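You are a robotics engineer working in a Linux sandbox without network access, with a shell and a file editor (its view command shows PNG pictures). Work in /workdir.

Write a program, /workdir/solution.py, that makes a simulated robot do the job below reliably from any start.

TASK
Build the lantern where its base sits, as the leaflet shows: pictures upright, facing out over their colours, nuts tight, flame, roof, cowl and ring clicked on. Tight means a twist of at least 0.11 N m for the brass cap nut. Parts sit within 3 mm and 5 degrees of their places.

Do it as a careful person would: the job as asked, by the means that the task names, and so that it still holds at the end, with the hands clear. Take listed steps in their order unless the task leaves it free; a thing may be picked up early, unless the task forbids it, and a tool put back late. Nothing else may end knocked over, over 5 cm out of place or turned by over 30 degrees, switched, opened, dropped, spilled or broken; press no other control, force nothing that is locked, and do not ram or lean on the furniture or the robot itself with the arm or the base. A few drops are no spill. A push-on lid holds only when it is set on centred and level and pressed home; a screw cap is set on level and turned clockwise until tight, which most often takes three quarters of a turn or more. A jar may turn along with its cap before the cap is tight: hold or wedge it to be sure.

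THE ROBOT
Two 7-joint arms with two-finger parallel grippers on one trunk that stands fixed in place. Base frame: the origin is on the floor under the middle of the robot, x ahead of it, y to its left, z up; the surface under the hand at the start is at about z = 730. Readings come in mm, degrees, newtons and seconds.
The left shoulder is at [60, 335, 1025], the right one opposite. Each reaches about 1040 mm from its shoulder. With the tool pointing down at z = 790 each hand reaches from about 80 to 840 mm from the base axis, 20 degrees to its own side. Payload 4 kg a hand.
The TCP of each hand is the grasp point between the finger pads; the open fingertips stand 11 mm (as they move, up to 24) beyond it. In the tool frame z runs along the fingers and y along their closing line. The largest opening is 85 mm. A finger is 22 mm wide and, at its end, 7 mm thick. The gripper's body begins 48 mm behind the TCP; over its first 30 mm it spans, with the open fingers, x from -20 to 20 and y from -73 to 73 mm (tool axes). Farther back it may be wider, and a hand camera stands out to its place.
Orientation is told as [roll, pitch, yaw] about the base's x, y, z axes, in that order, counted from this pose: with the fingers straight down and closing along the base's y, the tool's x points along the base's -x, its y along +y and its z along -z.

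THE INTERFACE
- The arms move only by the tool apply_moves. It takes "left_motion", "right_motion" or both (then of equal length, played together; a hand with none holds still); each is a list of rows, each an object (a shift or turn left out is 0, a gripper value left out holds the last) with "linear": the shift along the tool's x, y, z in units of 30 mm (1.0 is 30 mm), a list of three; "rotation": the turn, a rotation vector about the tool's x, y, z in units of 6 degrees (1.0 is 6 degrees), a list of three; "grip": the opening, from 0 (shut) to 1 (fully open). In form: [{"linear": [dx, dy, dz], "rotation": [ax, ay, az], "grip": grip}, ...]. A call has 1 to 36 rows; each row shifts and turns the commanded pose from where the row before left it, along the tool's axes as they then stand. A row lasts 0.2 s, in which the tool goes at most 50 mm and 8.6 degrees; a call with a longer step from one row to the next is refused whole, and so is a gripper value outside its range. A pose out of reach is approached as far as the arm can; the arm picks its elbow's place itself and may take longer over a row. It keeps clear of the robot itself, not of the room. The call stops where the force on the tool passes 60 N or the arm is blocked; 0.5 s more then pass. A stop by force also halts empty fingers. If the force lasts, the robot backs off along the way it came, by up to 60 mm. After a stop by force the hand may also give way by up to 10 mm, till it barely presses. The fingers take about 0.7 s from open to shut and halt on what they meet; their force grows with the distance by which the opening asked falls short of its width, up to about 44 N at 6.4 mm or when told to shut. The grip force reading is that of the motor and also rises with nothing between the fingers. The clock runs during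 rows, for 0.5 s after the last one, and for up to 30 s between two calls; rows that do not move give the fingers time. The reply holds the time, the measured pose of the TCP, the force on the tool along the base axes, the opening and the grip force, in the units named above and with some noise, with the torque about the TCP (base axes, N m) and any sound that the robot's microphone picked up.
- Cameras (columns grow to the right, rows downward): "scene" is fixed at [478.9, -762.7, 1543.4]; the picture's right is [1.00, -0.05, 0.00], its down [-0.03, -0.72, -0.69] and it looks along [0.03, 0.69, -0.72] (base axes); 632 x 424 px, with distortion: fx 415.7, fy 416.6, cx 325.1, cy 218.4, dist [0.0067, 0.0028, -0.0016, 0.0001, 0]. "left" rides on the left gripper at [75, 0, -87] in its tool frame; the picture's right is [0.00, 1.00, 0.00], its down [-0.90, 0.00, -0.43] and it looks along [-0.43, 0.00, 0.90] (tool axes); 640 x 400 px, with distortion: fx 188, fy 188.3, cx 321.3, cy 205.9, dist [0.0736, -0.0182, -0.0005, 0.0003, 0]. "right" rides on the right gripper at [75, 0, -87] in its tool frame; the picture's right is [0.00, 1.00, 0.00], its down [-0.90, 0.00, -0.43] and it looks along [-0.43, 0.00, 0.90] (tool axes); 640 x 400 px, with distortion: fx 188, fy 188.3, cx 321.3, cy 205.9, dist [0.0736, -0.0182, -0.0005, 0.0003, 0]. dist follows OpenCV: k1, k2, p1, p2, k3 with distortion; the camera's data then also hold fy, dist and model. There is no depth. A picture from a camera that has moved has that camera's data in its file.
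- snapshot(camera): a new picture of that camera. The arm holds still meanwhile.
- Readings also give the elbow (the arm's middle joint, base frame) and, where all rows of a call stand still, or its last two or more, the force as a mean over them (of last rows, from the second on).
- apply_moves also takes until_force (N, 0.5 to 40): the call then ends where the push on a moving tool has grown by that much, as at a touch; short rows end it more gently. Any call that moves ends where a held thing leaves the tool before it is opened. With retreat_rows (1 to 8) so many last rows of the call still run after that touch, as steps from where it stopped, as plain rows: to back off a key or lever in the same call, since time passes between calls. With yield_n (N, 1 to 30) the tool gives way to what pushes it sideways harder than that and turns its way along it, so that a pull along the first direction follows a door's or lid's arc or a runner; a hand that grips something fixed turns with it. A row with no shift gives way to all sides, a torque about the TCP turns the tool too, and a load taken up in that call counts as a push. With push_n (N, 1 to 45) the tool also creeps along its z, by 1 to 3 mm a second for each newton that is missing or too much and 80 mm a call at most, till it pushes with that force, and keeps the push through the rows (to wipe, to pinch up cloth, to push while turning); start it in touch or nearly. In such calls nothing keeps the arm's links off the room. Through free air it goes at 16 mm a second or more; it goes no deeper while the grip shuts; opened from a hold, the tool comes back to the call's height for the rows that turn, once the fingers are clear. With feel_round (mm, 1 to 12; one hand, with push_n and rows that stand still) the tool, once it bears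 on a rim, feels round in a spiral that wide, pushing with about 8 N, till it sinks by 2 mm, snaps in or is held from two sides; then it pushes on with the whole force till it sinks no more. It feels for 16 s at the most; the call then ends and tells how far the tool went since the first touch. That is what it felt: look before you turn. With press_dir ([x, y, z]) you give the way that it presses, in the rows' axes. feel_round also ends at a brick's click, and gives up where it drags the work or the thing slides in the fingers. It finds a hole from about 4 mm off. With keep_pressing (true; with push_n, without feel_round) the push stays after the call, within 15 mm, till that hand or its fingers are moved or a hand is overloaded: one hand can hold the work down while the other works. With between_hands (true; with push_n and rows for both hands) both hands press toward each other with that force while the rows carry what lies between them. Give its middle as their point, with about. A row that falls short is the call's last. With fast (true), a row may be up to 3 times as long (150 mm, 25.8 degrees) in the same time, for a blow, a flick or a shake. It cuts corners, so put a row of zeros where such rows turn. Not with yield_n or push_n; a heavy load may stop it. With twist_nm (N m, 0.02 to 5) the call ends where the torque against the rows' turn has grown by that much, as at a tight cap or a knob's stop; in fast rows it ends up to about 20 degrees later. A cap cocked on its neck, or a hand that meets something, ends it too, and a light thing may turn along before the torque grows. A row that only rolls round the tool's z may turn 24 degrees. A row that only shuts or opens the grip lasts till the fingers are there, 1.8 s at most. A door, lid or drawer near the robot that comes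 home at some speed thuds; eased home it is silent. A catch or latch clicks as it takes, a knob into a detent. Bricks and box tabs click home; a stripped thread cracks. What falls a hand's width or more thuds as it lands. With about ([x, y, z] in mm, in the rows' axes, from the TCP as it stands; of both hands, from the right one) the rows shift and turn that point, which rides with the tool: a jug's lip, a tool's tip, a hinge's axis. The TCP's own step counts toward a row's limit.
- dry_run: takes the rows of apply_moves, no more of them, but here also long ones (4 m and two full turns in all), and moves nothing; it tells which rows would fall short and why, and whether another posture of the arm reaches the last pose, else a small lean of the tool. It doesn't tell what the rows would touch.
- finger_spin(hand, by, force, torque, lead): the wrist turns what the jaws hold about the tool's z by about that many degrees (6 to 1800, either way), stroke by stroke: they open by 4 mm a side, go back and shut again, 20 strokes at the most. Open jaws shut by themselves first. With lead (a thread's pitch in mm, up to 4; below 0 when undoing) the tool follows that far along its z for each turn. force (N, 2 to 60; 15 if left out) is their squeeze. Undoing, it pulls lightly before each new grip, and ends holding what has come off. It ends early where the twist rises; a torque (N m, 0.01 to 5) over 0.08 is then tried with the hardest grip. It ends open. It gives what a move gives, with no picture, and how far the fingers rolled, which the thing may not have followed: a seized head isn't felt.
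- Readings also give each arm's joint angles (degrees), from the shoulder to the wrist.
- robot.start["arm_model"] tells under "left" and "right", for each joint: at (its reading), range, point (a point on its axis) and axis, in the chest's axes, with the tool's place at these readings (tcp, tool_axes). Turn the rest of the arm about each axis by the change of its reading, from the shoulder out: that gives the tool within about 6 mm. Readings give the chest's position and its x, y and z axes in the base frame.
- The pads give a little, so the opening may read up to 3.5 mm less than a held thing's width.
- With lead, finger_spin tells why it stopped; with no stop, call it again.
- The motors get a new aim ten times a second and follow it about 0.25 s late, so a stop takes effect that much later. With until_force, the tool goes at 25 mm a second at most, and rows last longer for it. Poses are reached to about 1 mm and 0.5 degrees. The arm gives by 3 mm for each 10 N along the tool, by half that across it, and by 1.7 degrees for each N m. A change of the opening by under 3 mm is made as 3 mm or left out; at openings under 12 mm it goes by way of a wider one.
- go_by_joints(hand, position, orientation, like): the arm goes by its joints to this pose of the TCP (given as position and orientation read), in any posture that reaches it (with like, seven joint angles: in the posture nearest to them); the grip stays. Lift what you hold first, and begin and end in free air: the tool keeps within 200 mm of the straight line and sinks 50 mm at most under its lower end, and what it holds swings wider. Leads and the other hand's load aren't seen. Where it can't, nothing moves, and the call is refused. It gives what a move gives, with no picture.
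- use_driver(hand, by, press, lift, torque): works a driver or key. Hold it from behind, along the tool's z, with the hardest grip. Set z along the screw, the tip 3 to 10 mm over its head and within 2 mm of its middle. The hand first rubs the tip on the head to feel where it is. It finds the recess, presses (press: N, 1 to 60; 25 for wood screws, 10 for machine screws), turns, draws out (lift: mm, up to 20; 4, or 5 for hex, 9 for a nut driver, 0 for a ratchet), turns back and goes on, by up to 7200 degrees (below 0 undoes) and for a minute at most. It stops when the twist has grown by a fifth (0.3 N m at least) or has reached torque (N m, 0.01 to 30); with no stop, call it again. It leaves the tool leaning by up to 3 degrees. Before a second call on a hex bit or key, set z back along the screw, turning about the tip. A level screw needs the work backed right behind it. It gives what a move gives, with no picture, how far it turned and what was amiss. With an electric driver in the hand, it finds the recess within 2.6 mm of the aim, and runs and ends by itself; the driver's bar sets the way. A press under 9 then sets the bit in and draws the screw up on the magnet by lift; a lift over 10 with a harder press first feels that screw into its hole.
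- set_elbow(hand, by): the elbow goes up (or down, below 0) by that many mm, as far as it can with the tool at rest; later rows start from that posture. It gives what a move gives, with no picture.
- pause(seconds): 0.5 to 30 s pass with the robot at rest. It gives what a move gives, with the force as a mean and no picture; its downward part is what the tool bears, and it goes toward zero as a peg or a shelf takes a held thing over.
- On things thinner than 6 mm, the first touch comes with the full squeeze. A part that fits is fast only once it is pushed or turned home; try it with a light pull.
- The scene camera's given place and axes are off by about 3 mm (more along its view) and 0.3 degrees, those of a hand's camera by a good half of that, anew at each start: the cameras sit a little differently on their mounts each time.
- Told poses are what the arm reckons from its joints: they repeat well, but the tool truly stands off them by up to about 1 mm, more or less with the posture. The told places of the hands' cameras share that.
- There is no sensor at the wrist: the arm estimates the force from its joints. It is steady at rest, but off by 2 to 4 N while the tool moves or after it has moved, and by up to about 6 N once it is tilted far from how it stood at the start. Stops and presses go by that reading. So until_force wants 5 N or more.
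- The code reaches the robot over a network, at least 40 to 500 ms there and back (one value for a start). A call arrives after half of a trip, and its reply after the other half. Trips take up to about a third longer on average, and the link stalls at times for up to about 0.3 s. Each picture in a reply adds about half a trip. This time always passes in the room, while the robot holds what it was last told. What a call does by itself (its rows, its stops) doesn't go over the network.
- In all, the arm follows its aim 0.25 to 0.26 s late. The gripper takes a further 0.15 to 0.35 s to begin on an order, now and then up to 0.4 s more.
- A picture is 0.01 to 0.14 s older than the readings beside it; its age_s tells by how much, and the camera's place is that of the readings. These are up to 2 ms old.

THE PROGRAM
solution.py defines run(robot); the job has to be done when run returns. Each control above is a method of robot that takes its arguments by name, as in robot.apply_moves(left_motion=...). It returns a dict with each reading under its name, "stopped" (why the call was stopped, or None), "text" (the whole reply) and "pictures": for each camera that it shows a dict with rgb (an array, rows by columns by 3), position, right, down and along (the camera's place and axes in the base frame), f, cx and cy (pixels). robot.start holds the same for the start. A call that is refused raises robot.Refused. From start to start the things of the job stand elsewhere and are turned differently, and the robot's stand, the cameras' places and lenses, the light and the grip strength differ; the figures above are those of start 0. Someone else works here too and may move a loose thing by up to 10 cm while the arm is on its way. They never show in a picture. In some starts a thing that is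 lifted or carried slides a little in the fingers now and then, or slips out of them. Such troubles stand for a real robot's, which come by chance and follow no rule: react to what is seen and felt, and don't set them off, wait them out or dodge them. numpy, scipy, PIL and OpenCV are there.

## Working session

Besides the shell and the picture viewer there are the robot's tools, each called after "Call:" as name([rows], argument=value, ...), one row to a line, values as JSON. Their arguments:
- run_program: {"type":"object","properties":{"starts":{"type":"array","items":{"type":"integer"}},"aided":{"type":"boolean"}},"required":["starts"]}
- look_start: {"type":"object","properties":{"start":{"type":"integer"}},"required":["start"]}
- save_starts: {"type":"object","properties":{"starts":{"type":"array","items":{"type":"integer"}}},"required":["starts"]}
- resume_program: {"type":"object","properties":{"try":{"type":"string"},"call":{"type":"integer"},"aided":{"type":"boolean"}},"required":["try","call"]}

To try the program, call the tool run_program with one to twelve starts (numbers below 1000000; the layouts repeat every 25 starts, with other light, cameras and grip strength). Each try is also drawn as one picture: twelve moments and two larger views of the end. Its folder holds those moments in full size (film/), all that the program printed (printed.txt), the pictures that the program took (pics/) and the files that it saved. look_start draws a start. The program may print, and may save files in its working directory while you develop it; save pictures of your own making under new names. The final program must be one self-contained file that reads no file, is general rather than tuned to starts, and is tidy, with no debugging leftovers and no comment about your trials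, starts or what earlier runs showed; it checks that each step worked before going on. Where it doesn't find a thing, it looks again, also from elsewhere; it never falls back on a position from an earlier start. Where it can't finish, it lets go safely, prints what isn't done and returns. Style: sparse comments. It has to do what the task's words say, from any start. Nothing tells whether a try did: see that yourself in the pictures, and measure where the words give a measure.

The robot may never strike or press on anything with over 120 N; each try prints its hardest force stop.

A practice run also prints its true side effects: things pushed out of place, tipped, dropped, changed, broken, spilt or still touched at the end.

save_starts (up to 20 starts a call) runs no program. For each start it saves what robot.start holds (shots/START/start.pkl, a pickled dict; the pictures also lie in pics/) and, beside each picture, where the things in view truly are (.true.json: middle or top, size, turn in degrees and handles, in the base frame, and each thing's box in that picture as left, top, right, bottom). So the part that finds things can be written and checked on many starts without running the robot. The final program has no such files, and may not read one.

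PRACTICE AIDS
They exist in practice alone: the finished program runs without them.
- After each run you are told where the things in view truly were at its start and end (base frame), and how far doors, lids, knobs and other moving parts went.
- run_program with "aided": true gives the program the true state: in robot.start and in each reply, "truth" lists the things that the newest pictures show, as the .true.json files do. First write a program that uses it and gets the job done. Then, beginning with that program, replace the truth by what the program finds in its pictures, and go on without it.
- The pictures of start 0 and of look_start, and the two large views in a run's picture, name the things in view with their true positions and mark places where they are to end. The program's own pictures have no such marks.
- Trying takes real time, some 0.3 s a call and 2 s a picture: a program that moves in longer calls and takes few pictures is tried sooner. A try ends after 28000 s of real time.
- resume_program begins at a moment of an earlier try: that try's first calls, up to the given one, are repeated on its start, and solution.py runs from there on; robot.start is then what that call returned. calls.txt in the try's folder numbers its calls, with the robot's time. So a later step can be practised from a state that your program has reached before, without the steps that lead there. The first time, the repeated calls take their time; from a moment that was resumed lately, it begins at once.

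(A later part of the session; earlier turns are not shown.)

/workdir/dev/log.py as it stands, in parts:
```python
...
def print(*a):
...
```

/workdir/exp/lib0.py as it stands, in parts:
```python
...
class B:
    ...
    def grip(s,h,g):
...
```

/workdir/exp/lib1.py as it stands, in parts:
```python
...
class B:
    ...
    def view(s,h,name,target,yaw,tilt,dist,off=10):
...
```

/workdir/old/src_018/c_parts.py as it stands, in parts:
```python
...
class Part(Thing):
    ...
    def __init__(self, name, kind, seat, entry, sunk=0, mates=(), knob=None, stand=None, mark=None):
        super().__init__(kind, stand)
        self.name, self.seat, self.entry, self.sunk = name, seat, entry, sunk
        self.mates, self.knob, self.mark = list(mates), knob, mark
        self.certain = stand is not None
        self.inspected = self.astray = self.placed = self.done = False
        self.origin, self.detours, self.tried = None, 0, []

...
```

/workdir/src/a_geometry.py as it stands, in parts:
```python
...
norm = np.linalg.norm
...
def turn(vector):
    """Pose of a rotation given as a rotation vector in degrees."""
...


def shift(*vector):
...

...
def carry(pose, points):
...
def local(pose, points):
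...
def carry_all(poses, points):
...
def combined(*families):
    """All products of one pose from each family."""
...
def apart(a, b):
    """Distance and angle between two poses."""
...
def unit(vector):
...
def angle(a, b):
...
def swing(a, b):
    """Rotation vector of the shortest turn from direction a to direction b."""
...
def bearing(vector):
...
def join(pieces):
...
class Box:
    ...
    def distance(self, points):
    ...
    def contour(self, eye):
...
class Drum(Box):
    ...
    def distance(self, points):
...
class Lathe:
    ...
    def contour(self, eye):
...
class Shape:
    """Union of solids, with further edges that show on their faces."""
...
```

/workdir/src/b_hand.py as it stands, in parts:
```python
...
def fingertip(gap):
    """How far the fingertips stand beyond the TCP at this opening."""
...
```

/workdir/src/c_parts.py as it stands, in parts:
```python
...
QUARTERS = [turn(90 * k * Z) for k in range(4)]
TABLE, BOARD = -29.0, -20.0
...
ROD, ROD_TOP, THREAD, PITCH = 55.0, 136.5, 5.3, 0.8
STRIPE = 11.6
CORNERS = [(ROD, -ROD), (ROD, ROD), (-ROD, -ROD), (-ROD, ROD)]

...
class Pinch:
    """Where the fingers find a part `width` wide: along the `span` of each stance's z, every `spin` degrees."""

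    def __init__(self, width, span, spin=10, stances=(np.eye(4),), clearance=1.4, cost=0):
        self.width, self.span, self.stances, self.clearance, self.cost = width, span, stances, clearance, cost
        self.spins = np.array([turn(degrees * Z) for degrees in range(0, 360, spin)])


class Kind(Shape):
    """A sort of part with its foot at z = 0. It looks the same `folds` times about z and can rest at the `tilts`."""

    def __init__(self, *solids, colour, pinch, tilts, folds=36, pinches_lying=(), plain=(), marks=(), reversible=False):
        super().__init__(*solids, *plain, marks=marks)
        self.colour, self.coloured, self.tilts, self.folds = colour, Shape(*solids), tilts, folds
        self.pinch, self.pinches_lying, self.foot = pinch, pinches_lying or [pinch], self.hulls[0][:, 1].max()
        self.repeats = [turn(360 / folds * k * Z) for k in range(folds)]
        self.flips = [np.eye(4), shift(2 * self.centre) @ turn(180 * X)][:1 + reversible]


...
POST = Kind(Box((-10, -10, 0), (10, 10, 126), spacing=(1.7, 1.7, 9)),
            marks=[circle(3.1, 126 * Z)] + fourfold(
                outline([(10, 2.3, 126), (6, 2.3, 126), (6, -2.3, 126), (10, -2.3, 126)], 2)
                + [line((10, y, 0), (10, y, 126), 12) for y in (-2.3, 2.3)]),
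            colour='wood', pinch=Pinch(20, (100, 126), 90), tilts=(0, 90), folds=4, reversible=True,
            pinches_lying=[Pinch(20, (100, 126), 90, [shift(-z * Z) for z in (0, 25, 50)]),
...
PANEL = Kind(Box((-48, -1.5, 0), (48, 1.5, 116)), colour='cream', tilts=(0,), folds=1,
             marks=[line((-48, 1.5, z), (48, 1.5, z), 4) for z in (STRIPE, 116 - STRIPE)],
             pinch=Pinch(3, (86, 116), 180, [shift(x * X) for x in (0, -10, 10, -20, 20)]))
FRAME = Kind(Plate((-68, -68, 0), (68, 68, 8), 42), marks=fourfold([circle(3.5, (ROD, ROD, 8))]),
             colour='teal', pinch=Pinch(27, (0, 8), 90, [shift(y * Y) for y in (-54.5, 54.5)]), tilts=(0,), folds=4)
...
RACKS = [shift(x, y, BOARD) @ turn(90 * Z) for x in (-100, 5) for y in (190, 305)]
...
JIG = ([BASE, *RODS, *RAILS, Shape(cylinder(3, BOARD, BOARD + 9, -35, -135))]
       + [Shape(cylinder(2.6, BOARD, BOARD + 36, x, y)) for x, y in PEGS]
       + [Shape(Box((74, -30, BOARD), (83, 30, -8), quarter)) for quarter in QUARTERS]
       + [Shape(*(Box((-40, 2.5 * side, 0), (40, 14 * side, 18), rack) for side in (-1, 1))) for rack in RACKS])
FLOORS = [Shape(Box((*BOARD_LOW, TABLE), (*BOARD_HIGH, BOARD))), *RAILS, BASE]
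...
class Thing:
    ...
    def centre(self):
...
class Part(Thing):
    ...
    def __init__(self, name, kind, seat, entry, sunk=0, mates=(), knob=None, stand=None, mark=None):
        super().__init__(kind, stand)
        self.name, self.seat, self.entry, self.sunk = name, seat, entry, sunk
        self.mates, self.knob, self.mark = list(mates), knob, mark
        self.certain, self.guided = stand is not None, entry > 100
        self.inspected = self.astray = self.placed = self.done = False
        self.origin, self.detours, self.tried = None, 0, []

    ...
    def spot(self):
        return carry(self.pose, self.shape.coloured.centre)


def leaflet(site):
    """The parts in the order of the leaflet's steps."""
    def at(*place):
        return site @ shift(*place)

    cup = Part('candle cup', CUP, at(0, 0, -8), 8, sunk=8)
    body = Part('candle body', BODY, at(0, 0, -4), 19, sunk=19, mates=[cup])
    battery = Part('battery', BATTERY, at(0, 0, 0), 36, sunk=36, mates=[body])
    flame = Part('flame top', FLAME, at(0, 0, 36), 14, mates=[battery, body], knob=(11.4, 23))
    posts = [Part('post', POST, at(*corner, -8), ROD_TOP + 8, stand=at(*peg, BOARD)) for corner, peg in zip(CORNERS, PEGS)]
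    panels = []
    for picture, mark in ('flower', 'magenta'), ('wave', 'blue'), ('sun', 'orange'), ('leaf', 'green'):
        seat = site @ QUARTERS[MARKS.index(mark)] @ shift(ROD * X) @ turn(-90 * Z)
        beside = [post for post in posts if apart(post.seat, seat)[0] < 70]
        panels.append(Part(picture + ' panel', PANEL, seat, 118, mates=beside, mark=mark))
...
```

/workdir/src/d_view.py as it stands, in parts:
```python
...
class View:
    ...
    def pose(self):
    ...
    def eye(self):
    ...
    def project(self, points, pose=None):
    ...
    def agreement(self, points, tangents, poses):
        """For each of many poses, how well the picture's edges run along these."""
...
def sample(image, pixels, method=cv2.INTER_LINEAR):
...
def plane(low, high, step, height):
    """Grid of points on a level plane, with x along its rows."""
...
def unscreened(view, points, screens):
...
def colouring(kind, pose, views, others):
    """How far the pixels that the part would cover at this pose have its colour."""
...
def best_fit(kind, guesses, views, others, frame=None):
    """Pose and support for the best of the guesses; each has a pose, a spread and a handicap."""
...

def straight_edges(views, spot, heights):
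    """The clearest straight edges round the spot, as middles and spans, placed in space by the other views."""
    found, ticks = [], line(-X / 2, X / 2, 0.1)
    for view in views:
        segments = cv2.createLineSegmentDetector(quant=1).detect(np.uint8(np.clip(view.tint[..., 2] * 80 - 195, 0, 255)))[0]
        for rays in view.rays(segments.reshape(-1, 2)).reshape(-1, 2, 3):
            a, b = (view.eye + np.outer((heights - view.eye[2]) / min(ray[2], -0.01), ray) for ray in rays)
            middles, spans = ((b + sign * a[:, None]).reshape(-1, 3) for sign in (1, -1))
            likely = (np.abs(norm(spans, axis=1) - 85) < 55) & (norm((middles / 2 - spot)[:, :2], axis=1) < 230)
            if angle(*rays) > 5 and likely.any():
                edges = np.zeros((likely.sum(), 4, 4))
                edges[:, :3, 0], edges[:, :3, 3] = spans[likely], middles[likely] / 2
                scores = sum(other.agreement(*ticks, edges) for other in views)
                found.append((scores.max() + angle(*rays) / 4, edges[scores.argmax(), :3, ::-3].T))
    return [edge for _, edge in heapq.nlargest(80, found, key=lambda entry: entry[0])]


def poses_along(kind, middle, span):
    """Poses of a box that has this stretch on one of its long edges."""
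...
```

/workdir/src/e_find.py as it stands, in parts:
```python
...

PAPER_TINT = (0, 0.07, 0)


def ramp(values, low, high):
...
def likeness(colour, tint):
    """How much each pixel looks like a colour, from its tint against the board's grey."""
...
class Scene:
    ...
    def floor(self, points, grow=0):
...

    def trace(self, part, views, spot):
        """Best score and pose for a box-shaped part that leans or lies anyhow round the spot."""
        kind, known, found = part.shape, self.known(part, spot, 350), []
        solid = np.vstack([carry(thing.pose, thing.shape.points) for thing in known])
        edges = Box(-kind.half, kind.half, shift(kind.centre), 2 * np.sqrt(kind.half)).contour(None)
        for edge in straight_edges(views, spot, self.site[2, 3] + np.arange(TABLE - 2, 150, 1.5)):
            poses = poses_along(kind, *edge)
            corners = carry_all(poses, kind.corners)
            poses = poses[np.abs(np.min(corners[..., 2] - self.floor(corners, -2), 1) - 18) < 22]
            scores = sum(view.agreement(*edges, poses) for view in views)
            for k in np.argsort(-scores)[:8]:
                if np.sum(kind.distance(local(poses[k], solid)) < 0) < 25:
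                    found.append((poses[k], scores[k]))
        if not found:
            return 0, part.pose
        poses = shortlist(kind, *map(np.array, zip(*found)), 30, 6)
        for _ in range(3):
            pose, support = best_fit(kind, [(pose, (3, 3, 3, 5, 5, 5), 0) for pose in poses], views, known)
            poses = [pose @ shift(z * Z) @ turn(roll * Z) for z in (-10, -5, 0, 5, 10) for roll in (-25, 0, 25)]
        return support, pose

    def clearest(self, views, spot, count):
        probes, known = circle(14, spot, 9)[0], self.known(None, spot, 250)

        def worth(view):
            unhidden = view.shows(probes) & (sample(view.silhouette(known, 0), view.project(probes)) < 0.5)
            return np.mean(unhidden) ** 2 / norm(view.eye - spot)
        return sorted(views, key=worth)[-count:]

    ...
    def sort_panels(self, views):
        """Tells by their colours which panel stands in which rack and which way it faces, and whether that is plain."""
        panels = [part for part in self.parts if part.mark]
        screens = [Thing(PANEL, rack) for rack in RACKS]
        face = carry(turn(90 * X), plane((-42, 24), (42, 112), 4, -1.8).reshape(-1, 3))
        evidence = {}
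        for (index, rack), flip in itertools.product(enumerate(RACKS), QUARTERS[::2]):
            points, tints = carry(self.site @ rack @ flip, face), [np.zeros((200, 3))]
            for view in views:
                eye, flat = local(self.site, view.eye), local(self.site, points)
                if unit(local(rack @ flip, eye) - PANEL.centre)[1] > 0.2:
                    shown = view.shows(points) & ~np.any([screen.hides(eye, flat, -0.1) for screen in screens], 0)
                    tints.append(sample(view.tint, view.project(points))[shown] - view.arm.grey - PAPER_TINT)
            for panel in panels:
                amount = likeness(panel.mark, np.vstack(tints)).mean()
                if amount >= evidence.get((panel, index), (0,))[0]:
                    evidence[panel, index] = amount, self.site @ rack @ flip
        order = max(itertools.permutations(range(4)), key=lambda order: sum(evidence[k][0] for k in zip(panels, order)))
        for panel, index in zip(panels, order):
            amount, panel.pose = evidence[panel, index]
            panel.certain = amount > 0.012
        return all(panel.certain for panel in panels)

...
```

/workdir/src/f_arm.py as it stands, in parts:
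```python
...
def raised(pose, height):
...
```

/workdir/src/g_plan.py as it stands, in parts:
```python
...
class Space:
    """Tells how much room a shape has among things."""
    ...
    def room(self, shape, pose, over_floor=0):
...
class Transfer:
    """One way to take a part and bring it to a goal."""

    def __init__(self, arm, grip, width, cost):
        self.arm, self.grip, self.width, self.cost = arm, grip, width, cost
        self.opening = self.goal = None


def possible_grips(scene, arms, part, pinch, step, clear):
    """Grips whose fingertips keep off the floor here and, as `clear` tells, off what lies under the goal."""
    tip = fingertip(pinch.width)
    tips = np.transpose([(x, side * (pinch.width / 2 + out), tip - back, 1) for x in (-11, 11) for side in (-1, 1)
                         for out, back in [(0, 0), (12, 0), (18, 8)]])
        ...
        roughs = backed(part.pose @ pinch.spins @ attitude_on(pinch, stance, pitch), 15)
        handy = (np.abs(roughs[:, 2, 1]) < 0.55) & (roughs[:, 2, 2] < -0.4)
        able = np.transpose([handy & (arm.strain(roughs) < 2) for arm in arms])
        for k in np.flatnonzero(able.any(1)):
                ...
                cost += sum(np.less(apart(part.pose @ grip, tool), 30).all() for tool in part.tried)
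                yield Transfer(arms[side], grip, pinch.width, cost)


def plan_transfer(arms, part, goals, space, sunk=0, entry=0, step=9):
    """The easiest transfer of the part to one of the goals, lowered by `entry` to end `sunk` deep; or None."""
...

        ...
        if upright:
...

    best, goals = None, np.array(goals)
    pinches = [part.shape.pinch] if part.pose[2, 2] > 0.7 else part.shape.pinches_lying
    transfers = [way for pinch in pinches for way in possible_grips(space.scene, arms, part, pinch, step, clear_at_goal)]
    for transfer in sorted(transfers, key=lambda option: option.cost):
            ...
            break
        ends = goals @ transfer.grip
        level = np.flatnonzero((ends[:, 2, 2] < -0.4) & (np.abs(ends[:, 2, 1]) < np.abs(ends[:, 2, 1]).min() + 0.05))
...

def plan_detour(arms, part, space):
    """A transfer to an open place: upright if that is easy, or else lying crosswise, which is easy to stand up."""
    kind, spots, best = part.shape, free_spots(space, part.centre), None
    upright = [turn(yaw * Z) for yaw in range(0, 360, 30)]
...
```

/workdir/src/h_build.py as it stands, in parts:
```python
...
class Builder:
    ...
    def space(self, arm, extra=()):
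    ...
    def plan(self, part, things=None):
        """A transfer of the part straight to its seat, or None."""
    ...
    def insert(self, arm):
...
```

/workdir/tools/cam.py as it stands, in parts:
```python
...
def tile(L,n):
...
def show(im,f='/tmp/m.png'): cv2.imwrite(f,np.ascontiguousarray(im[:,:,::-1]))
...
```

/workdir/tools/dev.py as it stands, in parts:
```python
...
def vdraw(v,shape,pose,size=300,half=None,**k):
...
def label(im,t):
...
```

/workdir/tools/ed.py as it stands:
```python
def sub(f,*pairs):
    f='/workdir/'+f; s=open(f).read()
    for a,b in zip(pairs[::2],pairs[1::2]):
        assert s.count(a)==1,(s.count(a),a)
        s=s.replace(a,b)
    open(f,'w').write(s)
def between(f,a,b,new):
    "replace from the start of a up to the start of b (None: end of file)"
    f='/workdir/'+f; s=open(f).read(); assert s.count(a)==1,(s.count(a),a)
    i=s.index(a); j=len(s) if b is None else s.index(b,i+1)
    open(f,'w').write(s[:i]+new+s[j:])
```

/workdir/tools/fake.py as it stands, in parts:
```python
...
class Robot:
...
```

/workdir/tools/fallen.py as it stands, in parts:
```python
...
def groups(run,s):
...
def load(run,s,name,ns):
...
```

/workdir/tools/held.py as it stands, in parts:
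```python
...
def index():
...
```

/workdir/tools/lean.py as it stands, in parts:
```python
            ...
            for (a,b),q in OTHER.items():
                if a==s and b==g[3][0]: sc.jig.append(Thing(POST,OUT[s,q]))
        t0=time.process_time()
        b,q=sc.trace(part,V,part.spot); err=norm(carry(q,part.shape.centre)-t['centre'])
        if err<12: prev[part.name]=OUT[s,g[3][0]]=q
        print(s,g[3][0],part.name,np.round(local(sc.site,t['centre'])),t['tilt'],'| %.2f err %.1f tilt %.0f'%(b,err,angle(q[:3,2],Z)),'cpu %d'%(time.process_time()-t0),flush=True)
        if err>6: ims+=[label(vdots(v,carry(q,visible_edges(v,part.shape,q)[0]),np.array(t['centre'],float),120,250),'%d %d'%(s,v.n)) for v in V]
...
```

```bash
cd /workdir && cat > /tmp/t4.py <<'E'
import sys; sys.path.insert(0,'/workdir/tools')
from fallen import *
g=[g for g in groups(17,207) if g[3][0]==48][0]
V,sc,part,t=load(*g)
E=straight_edges(V,part.spot,sc.site[2,3]+np.arange(TABLE-2,150,1.5))
for i,(m,s) in enumerate(E):
    if norm(m-t['centre'])<40: print(i,m-t['centre'],norm(s),angle(s,Z))
_s=shortlist
def shortlist(k,P,S,*a):
    d=norm(carry_all(P,k.centre[None])[:,0]-t['centre'],axis=1); print(len(P),np.sort(S)[::-1][:100:10],S[d<8],d[d<8])
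    o=_s(k,P,S,*a); print([int(norm(carry(p,k.centre)-t['centre'])) for p in o]); return o
import dev; dev.shortlist=shortlist
print(sc.trace(part,V,part.spot)[0])
E
OMP_NUM_THREADS=1 python /tmp/t4.py
```

```text
1 [10.    6.91  4.28] 120.76731180030963 151.86769382083722
11 [11.23  0.43  2.03] 125.24655414892626 152.40597979613185
26 [-13.83  14.95  11.78] 49.10137104910704 152.36523546998913
37 [-11.66   0.09  -8.47] 75.5539887060084 29.12646072723114
41 [-1.73  2.24 -4.72] 110.39453694953968 152.0303165958154
44 [-5.75 -9.21  2.78] 66.59032171712921 28.537329969541805
45 [6.47 9.57 7.28] 62.01557020654655 26.49971991421393
47 [-4.01 12.48 19.28] 56.16146839661806 28.189842718189517
57 [-34.4   -3.52   3.53] 36.034361753262566 2.502369211817829
66 [-34.6   -3.43  -0.22] 46.591671528191355 3.5947769961048683
67 [ -8.25 -12.17 -25.72] 45.58264388151788 40.81122533761915
247 [53.12 51.34 49.71 47.85 45.98 44.25 43.4  42.39 41.8  40.  ] [] []
[136, 133, 131, 138, 132, 126, 132, 122, 128, 128, 128, 138, 130, 127, 118, 121, 132, 123, 125, 121, 128, 120, 122, 141, 112, 121, 139, 106, 108, 116]
0.4854406370776615
```

```bash
cd /workdir && python - <<'E'
import sys; sys.path.insert(0,'tools')
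from ed import *
between('src/e_find.py','''    def trace(self, part, views, spot):''','''    def clearest(''','''    def trace(self, part, views, spot):
        """Best score and pose for a box-shaped part that leans or lies anyhow round the spot."""
        kind, known, found = part.shape, self.known(part, spot, 350), [(shift(spot), 0)]
        edges = Box(-kind.half, kind.half, shift(kind.centre), 2 * np.sqrt(kind.half)).contour(None)
        for edge in straight_edges(views, spot, self.site[2, 3] + np.arange(TABLE - 2, 150, 1.5)):
            poses = poses_along(kind, *edge)
            corners = carry_all(poses, kind.corners)
            possible = np.abs(np.min(corners[..., 2] - self.floor(corners, -2), 1) - 18) < 22
            for twin in known:
                possible &= norm(corners.mean(1) - twin.centre, axis=1) > 15 * (twin.shape is kind)
            scores = sum(view.agreement(*edges, poses[possible]) for view in views)
            found += heapq.nlargest(8, zip(poses[possible], scores), key=lambda entry: entry[1])
        poses = shortlist(kind, *map(np.array, zip(*found)), 30, 6)
        for _ in range(3):
            best, support = best_fit(kind, [(pose, (3, 3, 3, 5, 5, 5), 0) for pose in poses], views, known)
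            poses = [best @ shift(z * Z) @ turn(roll * Z) for z in (-10, -5, 0, 5, 10) for roll in (-25, 0, 25)]
        return support, best

''')
sub('tools/lean.py',"""        b,q=sc.trace(part,V,part.spot);""","""        b,q=sc.trace(part,V,part.spot); kn=sc.known(part); col=colouring(part.shape,q,V,kn); sc.jig.append(Thing(part.shape,q)); b2,q2=sc.trace(part,V,part.spot); col2=colouring(part.shape,q2,V,kn);""",
"""'cpu %d'""","""'col %.2f | second %.2f col %.2f at %d'%(col,b2,col2,norm(carry(q2,part.shape.centre)-t['centre'])),'cpu %d'""")
E
(OMP_NUM_THREADS=1 python tools/lean.py a 201 203 205 207 209 211 > /tmp/a.txt 2>&1 &  OMP_NUM_THREADS=1 python tools/lean.py b 200 202 204 208 210 > /tmp/b.txt 2>&1; wait); cat /tmp/a.txt /tmp/b.txt
```

```text
Still running in the background as job /tmp/bash_jobs.1000/5c1ead40d0f5 (pid 6212).
```

```bash
cat /tmp/a.txt /tmp/b.txt | sed -E 's/\[[^]]*\]//'
```

```text
201 22 post  90 | 0.48 err 6.1 tilt 84 col 0.85 | second 0.45 col 0.80 at 19 cpu 37
201 32 post  90 | 0.54 err 0.6 tilt 90 col 0.79 | second 0.58 col 0.81 at 99 cpu 33
201 42 post  90 | 0.54 err 0.7 tilt 89 col 0.89 | second 0.36 col 0.66 at 18 cpu 30
201 92 post  47 | 0.53 err 111.6 tilt 90 col 0.83 | second 0.54 col 0.80 at 106 cpu 28
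203 84 post  93 | 0.56 err 1.8 tilt 93 col 0.77 | second 0.58 col 0.75 at 1 cpu 25
205 58 post  90 | 0.51 err 1.7 tilt 90 col 0.85 | second 0.43 col 0.77 at 8 cpu 26
207 22 post  94 | 0.52 err 0.7 tilt 87 col 0.81 | second 0.53 col 0.58 at 275 cpu 38
207 38 post  90 | 0.54 err 1.7 tilt 90 col 0.83 | second 0.42 col 0.66 at 18 cpu 31
207 48 post  28 | 0.58 err 0.3 tilt 28 col 0.79 | second 0.46 col 0.59 at 130 cpu 27
207 85 post  95 | 0.53 err 0.5 tilt 95 col 0.82 | second 0.50 col 0.87 at 74 cpu 26
209 34 post  15 | 0.60 err 1.2 tilt 15 col 0.71 | second 0.55 col 0.72 at 1 cpu 33
211 22 post  96 | 0.57 err 1.1 tilt 97 col 0.69 | second 0.43 col 0.58 at 31 cpu 35
211 58 post  19 | 0.48 err 0.3 tilt 19 col 0.84 | second 0.58 col 0.48 at 144 cpu 32
200 42 flower panel  31 | 0.65 err 1.5 tilt 149 col 0.75 | second 0.51 col 0.73 at 113 cpu 43
200 46 wave panel  69 | 0.73 err 0.5 tilt 69 col 0.23 | second 0.54 col 0.87 at 113 cpu 33
200 50 sun panel  107 | 0.76 err 0.7 tilt 72 col 0.50 | second 0.62 col 0.23 at 141 cpu 41
200 54 leaf panel  67 | 0.58 err 0.7 tilt 113 col 0.71 | second 0.68 col 0.26 at 135 cpu 40
202 48 flower panel  0 | 0.82 err 1.2 tilt 180 col 0.61 | second 0.63 col 0.54 at 107 cpu 45
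202 56 sun panel  90 | 0.76 err 0.6 tilt 90 col 0.72 | second 0.54 col 0.69 at 16 cpu 42
202 60 leaf panel  75 | 0.70 err 130.5 tilt 0 col 0.59 | second 0.75 col 0.29 at 1 cpu 42
204 42 flower panel  84 | 0.65 err 1.2 tilt 85 col 0.34 | second 0.66 col 0.33 at 13 cpu 49
204 46 wave panel  90 | 0.60 err 11.6 tilt 89 col 0.35 | second 0.57 col 0.33 at 11 cpu 36
204 50 sun panel  90 | 0.66 err 0.9 tilt 90 col 0.62 | second 0.63 col 0.31 at 156 cpu 42
204 54 leaf panel  86 | 0.77 err 0.6 tilt 86 col 0.39 | second 0.68 col 0.46 at 137 cpu 40
208 42 flower panel  25 | 0.68 err 0.6 tilt 25 col 0.77 | second 0.53 col 0.63 at 71 cpu 44
208 46 wave panel  93 | 0.70 err 1.2 tilt 87 col 0.19 | second 0.39 col 0.24 at 20 cpu 36
208 50 sun panel  76 | 0.76 err 1.3 tilt 76 col 0.54 | second 0.67 col 0.58 at 13 cpu 41
208 54 leaf panel  90 | 0.72 err 0.8 tilt 90 col 0.66 | second 0.66 col 0.31 at 259 cpu 40
210 42 flower panel  90 | 0.77 err 1.3 tilt 90 col 0.55 | second 0.65 col 0.71 at 214 cpu 44
210 50 sun panel  90 | 0.71 err 0.8 tilt 90 col 0.65 | second 0.49 col 0.73 at 180 cpu 39
210 54 leaf panel  0 | 0.69 err 0.6 tilt 0 col 0.82 | second 0.49 col 0.75 at 14 cpu 35
```

```bash
cd /workdir && cat > /tmp/t5.py <<'E'
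import sys; sys.path.insert(0,'/workdir/tools')
from fallen import *
ims=[]
for s,n in eval(sys.argv[2]):
    g=[g for g in groups(17,s) if g[3][0]==n][0]
    V,sc,part,t=load(*g); O={**pickle.load(open('/tmp/lean_a.pkl','rb')),**pickle.load(open('/tmp/lean_b.pkl','rb'))}
    sc.jig.append(Thing(part.shape,O[s,n])); b,q=sc.trace(part,V,part.spot)
    ims+=[label(vdraw(v,part.shape,q,250,120,others=sc.known(part)),'%d %d %.2f'%(s,v.n,b)) for v in V]
pickle.dump(ims,open('/tmp/%s.pkl'%sys.argv[1],'wb'))
E
cp /tmp/lean_a.pkl /tmp/lean_b.pkl tools/
(OMP_NUM_THREADS=1 python /tmp/t5.py a "(207,22),(211,58),(207,48)" & OMP_NUM_THREADS=1 python /tmp/t5.py b "(200,42),(202,48),(210,42)"; wait); python -c "
import sys; sys.path.insert(0,'tools')
from dev import *
show(tile(pickle.load(open('/tmp/a.pkl','rb'))+pickle.load(open('/tmp/b.pkl','rb')),6))"
```

```text
(no output)
```

View /tmp/m.png

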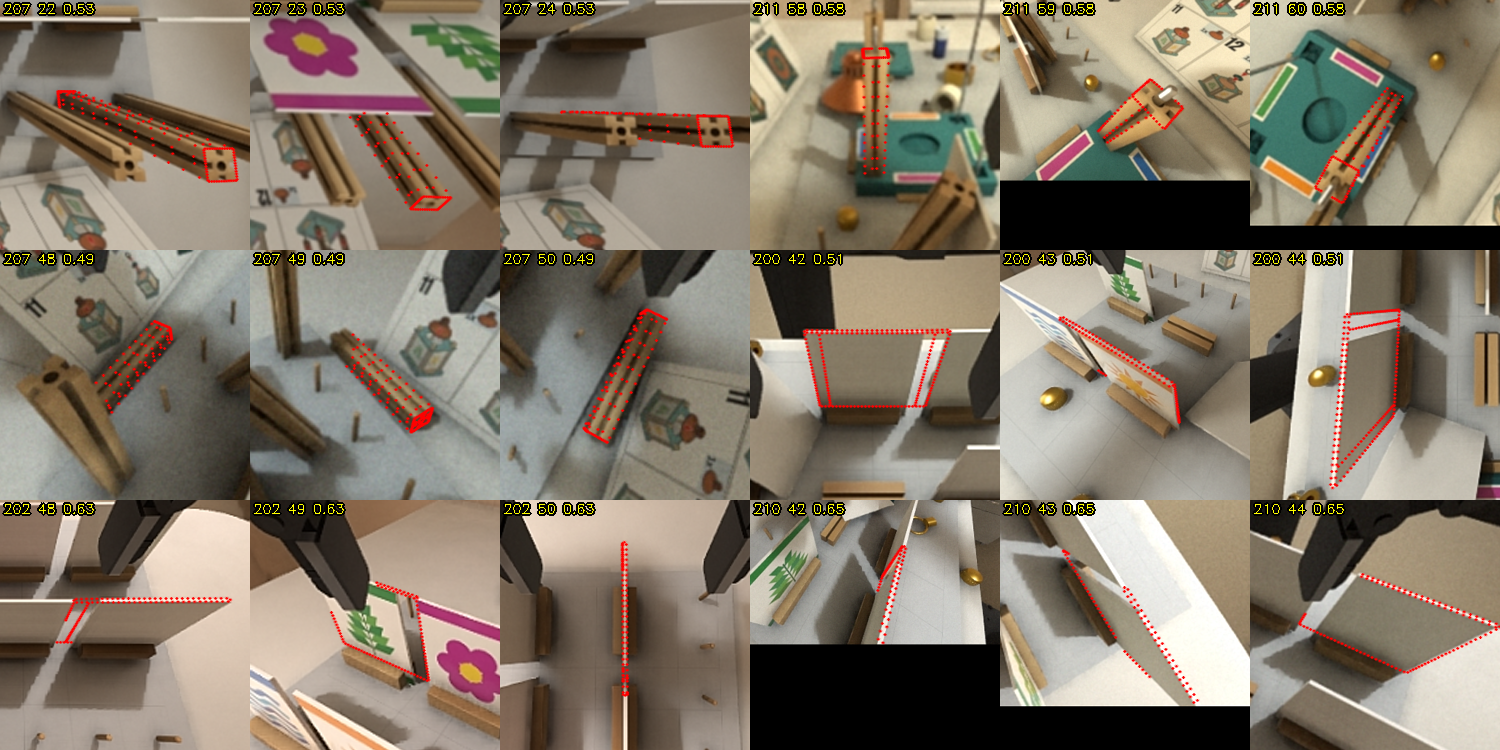

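```bash
cd /workdir && python - <<'E'
import sys; sys.path.insert(0,'tools')
from ed import *
between('src/e_find.py','''    def trace(self, part, views, spot):''','''    def clearest(''','''    def trace(self, part, views, within):
        """Best score and pose for a box-shaped part that leans or lies anyhow near its last known pose."""
        kind, known, found = part.shape, self.known(part, part.centre, 350), [(part.pose, np.inf)]
        edges = Box(-kind.half, kind.half, shift(kind.centre), 2 * np.sqrt(kind.half)).contour(None)
        for edge in straight_edges(views, part.centre, within + 50, self.site[2, 3] + np.arange(TABLE - 2, 150, 1.5)):
            poses = poses_along(kind, *edge)
            corners = carry_all(poses, kind.corners)
            lowest, middles = np.min(corners[..., 2] - self.floor(corners, -2), 1), corners.mean(1)
            possible = (lowest > -4) & (lowest < 40) & (norm((middles - part.centre)[:, :2], axis=1) < within)
            for twin in known:
                if twin.shape is kind:
                    possible &= kind.distance(local(twin.pose, middles)) > 7
            scores = sum(view.agreement(*edges, poses[possible]) for view in views)
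            found += heapq.nlargest(8, zip(poses[possible], scores), key=lambda entry: entry[1])
        poses = shortlist(kind, *map(np.array, zip(*found)), 30, 6)
        for _ in range(3):
            best, support = best_fit(kind, [(pose, (3, 3, 3, 5, 5, 5), 0) for pose in poses], views, known)
            best = self.orient(part, best, views) if part.mark else best
            poses = [best @ shift(z * Z) @ turn(roll * Z) for z in (-10, -5, 0, 5, 10) for roll in (-25, 0, 25)]
        return support, best

    def orient(self, panel, pose, views):
        """Of the poses that give a panel this outline, the one that its picture and its last known pose bear out."""
        known = self.known(panel, carry(pose, PANEL.centre), 200)

        def worth(option):
            points, total = carry(option, FACE), -apart(option, panel.pose)[1]
            for view in views:
                facing, shown = unit(local(option, view.eye) - PANEL.centre)[1], unscreened(view, points, known)
                ink = likeness(panel.mark, sample(view.tint, view.project(points)) - view.arm.grey - PAPER_TINT)
                total += 30 * facing * np.sum(ink[shown] - 0.05)
                if panel.mark == 'green' and facing > 0.3:  # only the leaf is broader at its foot
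                    total += 20 * np.sum((ink * np.sign(PANEL.centre - FACE)[:, 2])[shown & shown[::-1]])
            return total
        return max(combined([pose], QUARTERS[::2], [np.eye(4), shift(2 * PANEL.centre) @ turn(180 * Y)]), key=worth)

''')
sub('src/e_find.py','''PAPER_TINT = (0, 0.07, 0)
''','''PAPER_TINT = (0, 0.07, 0)
FACE = carry(turn(90 * X), plane((-42, 4), (42, 112), 4, -1.8).reshape(-1, 3))
''','''        face = carry(turn(90 * X), plane((-42, 24), (42, 112), 4, -1.8).reshape(-1, 3))
        evidence = {}
''','''        face, evidence = FACE[FACE[:, 2] > 22], {}
''')
sub('src/d_view.py','def straight_edges(views, spot, heights):','def straight_edges(views, spot, within, heights):','axis=1) < 230)','axis=1) < within)')
sub('tools/lean.py',"""b,q=sc.trace(part,V,part.spot); kn=sc.known(part); col=colouring(part.shape,q,V,kn); sc.jig.append(Thing(part.shape,q)); b2,q2=sc.trace(part,V,part.spot); col2=colouring(part.shape,q2,V,kn);""",
"""b,q=sc.trace(part,V,190); kn=sc.known(part); col=colouring(part.shape,q,V,kn); sc.jig.append(Thing(part.shape,q)); b2,q2=sc.trace(part,V,190) if s%2 or g[3][0]==42 else (0,q); col2=colouring(part.shape,q2,V,kn);""",
"""t['tilt'],'|""","""t['tilt'],'dyaw %d'%((bearing(q[:3,0])-t['yaw'])%360-180),'|""")
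E
(OMP_NUM_THREADS=1 python tools/lean.py a 201 203 205 207 209 211 210 > /tmp/a.txt 2>&1 &  OMP_NUM_THREADS=1 python tools/lean.py b 200 202 204 208 > /tmp/b.txt 2>&1; wait); cat /tmp/a.txt /tmp/b.txt | sed -E 's/\[[^]]*\]//'
```

```text
201 22 post  90 dyaw 151 | 0.33 err 25.2 tilt 81 col 0.66 | second 0.46 col 0.00 at 206 cpu 36
201 32 post  90 dyaw -81 | 0.54 err 0.6 tilt 90 col 0.79 | second 0.58 col 0.80 at 99 cpu 31
Traceback (most recent call last):
  File "/workdir/tools/lean.py", line 14, in <module>
    if a==s and b==g[0]: sc.jig.append(Thing(POST,OUT[s,q]))
                                                     ~~~^^^^^
KeyError: (201, 22)
200 42 flower panel  31 dyaw 0 | 0.65 err 1.5 tilt 31 col 0.75 | second 0.50 col 0.84 at 101 cpu 37
200 46 wave panel  69 dyaw 0 | 0.74 err 0.5 tilt 69 col 0.22 | second 0.00 col 0.22 at 0 cpu 14
200 50 sun panel  107 dyaw 0 | 0.76 err 0.7 tilt 108 col 0.50 | second 0.00 col 0.50 at 0 cpu 17
200 54 leaf panel  67 dyaw 0 | 0.67 err 0.7 tilt 67 col 0.71 | second 0.00 col 0.71 at 0 cpu 16
202 48 flower panel  0 dyaw 0 | 0.82 err 1.2 tilt 0 col 0.60 | second 0.00 col 0.60 at 1 cpu 18
202 56 sun panel  90 dyaw -30 | 0.76 err 0.6 tilt 90 col 0.71 | second 0.00 col 0.71 at 0 cpu 17
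202 60 leaf panel  75 dyaw 0 | 0.75 err 130.5 tilt 0 col 0.57 | second 0.00 col 0.57 at 130 cpu 17
204 42 flower panel  84 dyaw 0 | 0.68 err 1.1 tilt 85 col 0.34 | second 0.65 col 0.35 at 11 cpu 40
204 46 wave panel  90 dyaw 179 | 0.60 err 0.4 tilt 91 col 0.32 | second 0.00 col 0.32 at 0 cpu 14
204 50 sun panel  90 dyaw 0 | 0.66 err 0.9 tilt 90 col 0.63 | second 0.00 col 0.63 at 0 cpu 16
204 54 leaf panel  86 dyaw 0 | 0.77 err 0.6 tilt 86 col 0.39 | second 0.00 col 0.39 at 0 cpu 15
208 42 flower panel  25 dyaw 0 | 0.68 err 0.6 tilt 25 col 0.77 | second 0.79 col 0.74 at 63 cpu 37
208 46 wave panel  93 dyaw 0 | 0.70 err 1.2 tilt 93 col 0.19 | second 0.00 col 0.19 at 1 cpu 15
208 50 sun panel  76 dyaw 0 | 0.76 err 1.3 tilt 76 col 0.54 | second 0.00 col 0.54 at 1 cpu 18
208 54 leaf panel  90 dyaw 0 | 0.76 err 0.8 tilt 90 col 0.66 | second 0.00 col 0.66 at 0 cpu 17
```

```bash
cd /workdir && python - <<'E'
import sys; sys.path.insert(0,'tools')
from ed import *
sub('src/e_find.py','''        edges = Box(-kind.half, kind.half, shift(kind.centre), 2 * np.sqrt(kind.half)).contour(None)
''','''        edges = Box(-kind.half, kind.half, shift(kind.centre), 2 * np.sqrt(kind.half)).contour(None)
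        padded = Shape(Box(-kind.half - 5, kind.half + 5, shift(kind.centre)))
        twins = [Thing(padded, thing.pose) for thing in known if thing.shape is kind]
''','''            for twin in known:
                if twin.shape is kind:
                    possible &= kind.distance(local(twin.pose, middles)) > 7
''','''            for twin in twins:
                possible &= padded.distance(local(twin.pose, middles)) > 2
''','''for pose in poses], views, known)''','''for pose in poses], views, known + twins)''')
sub('tools/lean.py','if a==s and b==g[3][0]: sc.jig.append(Thing(POST,OUT[s,q]))','if a==s and b==g[3][0]: sc.jig.append(Thing(POST,pickle.load(open("/workdir/tools/lean_a.pkl","rb"))[s,q]))')
E
(OMP_NUM_THREADS=1 python tools/lean.py a 201 203 205 207 209 211 > /tmp/a.txt 2>&1 &  OMP_NUM_THREADS=1 python tools/lean.py b 200 202 204 208 210 > /tmp/b.txt 2>&1; wait); cat /tmp/a.txt /tmp/b.txt | sed -E 's/\[[^]]*\]//; s/. second 0.00.*//; s/cpu.*//'
```

```text
201 22 post  90 dyaw 152 | 0.34 err 24.9 tilt 81 col 0.66 | second 0.46 col 0.00 at 206 
201 32 post  90 dyaw -105 | 0.58 err 99.4 tilt 90 col 0.80 | second 0.57 col 0.79 at 0 
201 42 post  90 dyaw -166 | 0.44 err 6.5 tilt 88 col 0.82 | second 0.34 col 0.43 at 121 
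201 92 post  47 dyaw 152 | 0.54 err 106.5 tilt 90 col 0.80 | second 0.55 col 0.83 at 111 
203 84 post  93 dyaw -179 | 0.56 err 1.8 tilt 93 col 0.77 | second 0.37 col 0.56 at 20 
205 58 post  90 dyaw -32 | 0.51 err 1.7 tilt 90 col 0.85 | second 0.34 col 0.63 at 21 
207 22 post  94 dyaw -32 | 0.52 err 0.7 tilt 87 col 0.81 | second 0.33 col 0.58 at 21 
207 38 post  90 dyaw 171 | 0.53 err 2.2 tilt 91 col 0.84 | second 0.40 col 0.67 at 18 
207 48 post  28 dyaw -89 | 0.59 err 0.3 tilt 28 col 0.79 | second 0.36 col 0.60 at 125 
207 85 post  95 dyaw -100 | 0.53 err 0.5 tilt 95 col 0.82 | second 0.49 col 0.65 at 92 
209 34 post  15 dyaw -87 | 0.60 err 1.2 tilt 15 col 0.71 | second 0.38 col 0.25 at 121 
211 22 post  96 dyaw 13 | 0.57 err 1.1 tilt 97 col 0.69 | second 0.41 col 0.43 at 45 
211 58 post  19 dyaw -88 | 0.48 err 0.3 tilt 19 col 0.84 | second 0.43 col 0.46 at 91 
200 42 flower panel  31 dyaw 0 | 0.65 err 1.5 tilt 31 col 0.75 | second 0.39 col 0.74 at 101 
200 46 wave panel  69 dyaw 0 | 0.78 err 0.5 tilt 69 col 0.22 
200 50 sun panel  107 dyaw 0 | 0.76 err 0.7 tilt 108 col 0.50 
200 54 leaf panel  67 dyaw 0 | 0.67 err 0.7 tilt 67 col 0.71 
202 48 flower panel  0 dyaw 0 | 0.82 err 1.2 tilt 0 col 0.60 
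202 56 sun panel  90 dyaw -30 | 0.76 err 0.6 tilt 90 col 0.71 
202 60 leaf panel  75 dyaw 0 | 0.75 err 130.5 tilt 0 col 0.57 
204 42 flower panel  84 dyaw 0 | 0.69 err 1.1 tilt 85 col 0.34 | second 0.49 col 0.33 at 18 
204 46 wave panel  90 dyaw 179 | 0.62 err 0.4 tilt 91 col 0.32 
204 50 sun panel  90 dyaw 0 | 0.66 err 0.9 tilt 90 col 0.63 
204 54 leaf panel  86 dyaw 0 | 0.79 err 0.5 tilt 86 col 0.39 
208 42 flower panel  25 dyaw 0 | 0.68 err 0.6 tilt 25 col 0.77 | second 0.59 col 0.74 at 64 
208 46 wave panel  93 dyaw 0 | 0.69 err 1.2 tilt 93 col 0.19 
208 50 sun panel  76 dyaw 0 | 0.77 err 1.3 tilt 76 col 0.54 
208 54 leaf panel  90 dyaw 0 | 0.76 err 0.8 tilt 90 col 0.66 
210 42 flower panel  90 dyaw 0 | 0.77 err 1.3 tilt 90 col 0.54 | second 0.54 col 0.53 at 1 
210 50 sun panel  90 dyaw 90 | 0.40 err 12.5 tilt 90 col 0.66 
210 54 leaf panel  0 dyaw 0 | 0.73 err 0.7 tilt 0 col 0.82 
```

```bash
cd /workdir && cp /tmp/lean_b.pkl tools/ && python - <<'E'
import sys; sys.path.insert(0,'tools')
from ed import *
sub('src/c_parts.py','''    """Where the fingers find a part `width` wide: along the `span` of each stance's z, every `spin` degrees."""

    def __init__(self, width, span, spin=10, stances=(np.eye(4),), clearance=1.4, cost=0):
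        self.width, self.span, self.stances, self.clearance, self.cost = width, span, stances, clearance, cost
''','''    """Where the fingers find a part `width` wide: along the `span` of each stance's z, every `spin` degrees."""

    def __init__(self, width, span, spin=10, stances=(np.eye(4),), clearance=1.4, cost=0):
        self.width, self.span, self.stances, self.clearance, self.cost = width, span, stances, clearance, cost
''','''class Kind(Shape):
''','''def edge_pinch(width, skews, cost):
    """A pinch anywhere on a panel's rim; with a skew, one finger can get under a panel that lies."""
    rim = [side @ shift(x, 0, 58 + high - 7) for side, (wide, high) in zip(PANEL_SIDES, [(48, 58), (58, 48)] * 2)
           for x in np.linspace(9 - wide, wide - 9, 5)]
    return Pinch(width, (-7 if any(skews) else -20, 7), 180, combined(rim, [turn(skew * X) for skew in skews]), 0.5, cost)


class Kind(Shape):
''','''CORNERS = [''','''PANEL_SIDES = [shift(58 * Z) @ turn(90 * k * Y) @ shift(-58 * Z) for k in range(4)]
CORNERS = [''','''for x in (0, -10, 10, -20, 20)]))
''','''for x in (0, -10, 10, -20, 20)]),
             pinches_lying=[edge_pinch(3, [0], 0), edge_pinch(6, [-16, 16], 0.3), edge_pinch(8, [-30, 30], 0.6),
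                            edge_pinch(10, [-40, 40], 1.5)])
''','''        self.certain, self.guided = stand is not None, entry > 100
''','''        self.certain = stand is not None
''','''        return carry(self.pose, self.shape.coloured.centre)
''','''        return carry(self.pose, self.shape.coloured.centre)

    @property
    def guided(self):
        """Whether it runs down a rod or grooves, which take it the last of the way by themselves."""
        return self.entry > 100

    @contextlib.contextmanager
    def bound_for(self, stand, entry):
        """Lets a rack or a peg take the place of its seat for a while."""
        kept = self.seat, self.entry, self.mates
        self.seat, self.entry, self.mates = stand, entry, []
        try:
            yield
        finally:
            self.seat, self.entry, self.mates = kept
''','''STRIPE = 11.6
''','''STRIPE, RACK_HEIGHT, PEG_HEIGHT = 11.6, 18.0, 36.0
''','BOARD + 36, x, y','BOARD + PEG_HEIGHT, x, y','14 * side, 18)','14 * side, RACK_HEIGHT)')
sub('src/e_find.py','[np.eye(4), shift(2 * PANEL.centre) @ turn(180 * Y)]','PANEL_SIDES[::2]')
sub('src/g_plan.py','''    def __init__(self, arm, grip, width, cost):
        self.arm, self.grip, self.width, self.cost = arm, grip, width, cost
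        self.opening = self.goal = None
''','''    def __init__(self, arm, kind, grip, width, cost):
        self.arm, self.grip, self.width, self.cost = arm, grip, width, cost
        self.lifted, self.thickness = grip, width
        self.opening = self.goal = None
        if kind is PANEL:  # it swings flat against the pads as it is lifted
            pads = carry(grip, (fingertip(width) - 6) * Z)
            square = turn(swing(grip[:3, 1], np.sign(grip[1, 1]) * Y))
            self.lifted, self.thickness = shift(pads * (1, 0, 1)) @ square @ shift(-pads) @ grip, kind.pinch.width
''','''handy = (np.abs(roughs[:, 2, 1]) < 0.55) &''','''handy = (np.abs(roughs[:, 2, 1]) < (1 if part.shape is PANEL else 0.55)) &''',
'''yield Transfer(arms[side], grip,''','''yield Transfer(arms[side], part.shape, grip,''',
'''ends = goals @ transfer.grip''','''ends = goals @ transfer.lifted''',
'''    pinches = [part.shape.pinch] if part.pose[2, 2] > 0.7 else part.shape.pinches_lying
''','''    lying = part.pose[2, 2] < 0.7 or entry == RACK_HEIGHT
    pinches = part.shape.pinches_lying if lying else [part.shape.pinch]
''','''def plan_detour(arms, part, space):
    """A transfer to an open place: upright if that is easy, or else lying crosswise, which is easy to stand up."""
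''','''def plan_racking(arms, panel, space):
    """A transfer to an empty rack that leaves a toppled panel as near to upright as it can."""
    racks = [rack for rack in space.scene.site @ RACKS if space.room(PANEL, raised(rack, 25)) > 3]
    racked = abs(panel.pose[2, 1]) < 0.2 and any(norm(local(rack, panel.centre)[:2] / (30, 8)) < 1 for rack in racks)
    options = []
    for quarters, sides in enumerate([PANEL_SIDES[:1], raised(PANEL_SIDES[1::2], -10), PANEL_SIDES[2:3]]):
        if racks and not (racked and 90 * quarters > max(angle(panel.pose[:3, 2], Z) - 45, 0)):
            if transfer := plan_transfer(arms, panel, combined(racks, QUARTERS[::2], sides), space, RACK_HEIGHT, RACK_HEIGHT):
                transfer.cost += 2 * quarters
                options.append(transfer)
    return min(options, key=lambda transfer: transfer.cost, default=None)


def plan_detour(arms, part, space):
    """A transfer to an open place: upright if that is easy, or else lying crosswise, which is easy to stand up."""
    if part.shape is PANEL:
        return plan_racking(arms, part, space)
''')
E
cat > tools/rack.py <<'E'
"""Plans the recovery of the dropped panels."""
import sys; sys.path.insert(0,'/workdir/tools')
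from fallen import *
import fake
O=pickle.load(open('/workdir/tools/lean_b.pkl','rb'))
for s in map(int,sys.argv[1:]):
    for g in groups(17,s):
        if (s,g[3][0]) not in O: continue
        V,sc,part,t=load(*g); B=Builder(fake.Robot(s%25)); B.scene=sc
        for p in sc.parts[:sc.parts.index(part)]: p.pose=p.seat
        part.pose=O[s,g[3][0]]; t0=time.process_time(); out=[]
        for k in range(5):
            tr=B.plan(part)
            if tr: out.append('SEAT %.1f'%tr.cost); break
            tr=plan_detour(B.arms,part,Space(sc,sc.known(part)))
            if not tr: out.append('NONE'); break
            T=part.pose@tr.grip
            out.append('%s w%d/%d c%.1f lean %d@%d at %s ->%d (%d)'%(tr.arm.side[0],tr.width,tr.opening,tr.cost,angle(T[:3,2],-Z),bearing(T[:3,2]),np.round(carry(tr.lifted,24*Z))[::2].astype(int),angle(tr.goal[:3,2],Z),angle((tr.goal@tr.lifted)[:3,2],-Z))); part.pose=tr.goal
        print(s,g[3][0],'normal %d z %d'%(angle(O[s,g[3][0]][:3,1],Z),t['centre'][2]-739),' | '.join(out),'cpu %d'%(time.process_time()-t0),flush=True)
E
(OMP_NUM_THREADS=1 timeout 550 python tools/rack.py 200 202 210 > /tmp/a.txt 2>&1 &  OMP_NUM_THREADS=1 timeout 550 python tools/rack.py 204 208 > /tmp/b.txt 2>&1; wait); cat /tmp/a.txt /tmp/b.txt
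```

```text
200 42 normal 120 z 50 l w8/26 c3.2 lean 9@-14 at [ 19 103] ->0 (8) | SEAT 0.9 cpu 14
200 46 normal 21 z 41 l w8/26 c7.7 lean 54@-112 at [38 51] ->0 (60) | SEAT 2.5 cpu 9
200 50 normal 162 z 20 l w10/28 c8.4 lean 37@-140 at [-8 11] ->180 (17) | l w3/21 c4.0 lean 36@-89 at [-10  27] ->90 (54) | r w3/21 c2.5 lean 27@90 at [-12  97] ->0 (63) | SEAT 1.7 cpu 22
200 54 normal 89 z 87 r w3/21 c1.6 lean 22@86 at [-8 94] ->0 (44) | SEAT 1.0 cpu 3
202 48 normal 89 z 58 SEAT 0.8 cpu 0
202 56 normal 89 z 68 l w6/24 c3.4 lean 9@-71 at [-11   9] ->90 (8) | l w3/21 c2.7 lean 27@89 at [-9 98] ->0 (63) | SEAT 1.3 cpu 5
210 42 normal 179 z 21 l w10/28 c8.9 lean 55@-3 at [ 38 104] ->0 (63) | SEAT 0.9 cpu 10
210 54 normal 89 z 58 SEAT 0.8 cpu 0
204 42 normal 8 z 32 l w10/28 c7.4 lean 58@-80 at [-25 107] ->0 (33) | SEAT 0.8 cpu 12
204 46 normal 1 z 21 l w10/28 c10.1 lean 51@-57 at [36 82] ->90 (5) | l w3/21 c3.9 lean 27@-90 at [20 93] ->0 (63) | SEAT 1.9 cpu 17
204 50 normal 15 z 15 l w10/28 c6.7 lean 51@-100 at [ 40 103] ->0 (2) | SEAT 1.3 cpu 13
204 54 normal 175 z 26 l w10/28 c7.3 lean 57@-49 at [ 32 108] ->0 (38) | SEAT 1.0 cpu 10
208 42 normal 114 z 53 SEAT 2.3 cpu 0
208 46 normal 21 z 30 l w8/26 c7.5 lean 51@-84 at [-7 10] ->90 (54) | l w3/21 c4.0 lean 27@89 at [20 93] ->0 (63) | SEAT 2.9 cpu 8
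208 50 normal 14 z 26 r w8/26 c8.2 lean 61@93 at [-40  76] ->0 (45) | SEAT 2.4 cpu 11
208 54 normal 0 z -8 NONE cpu 7
```

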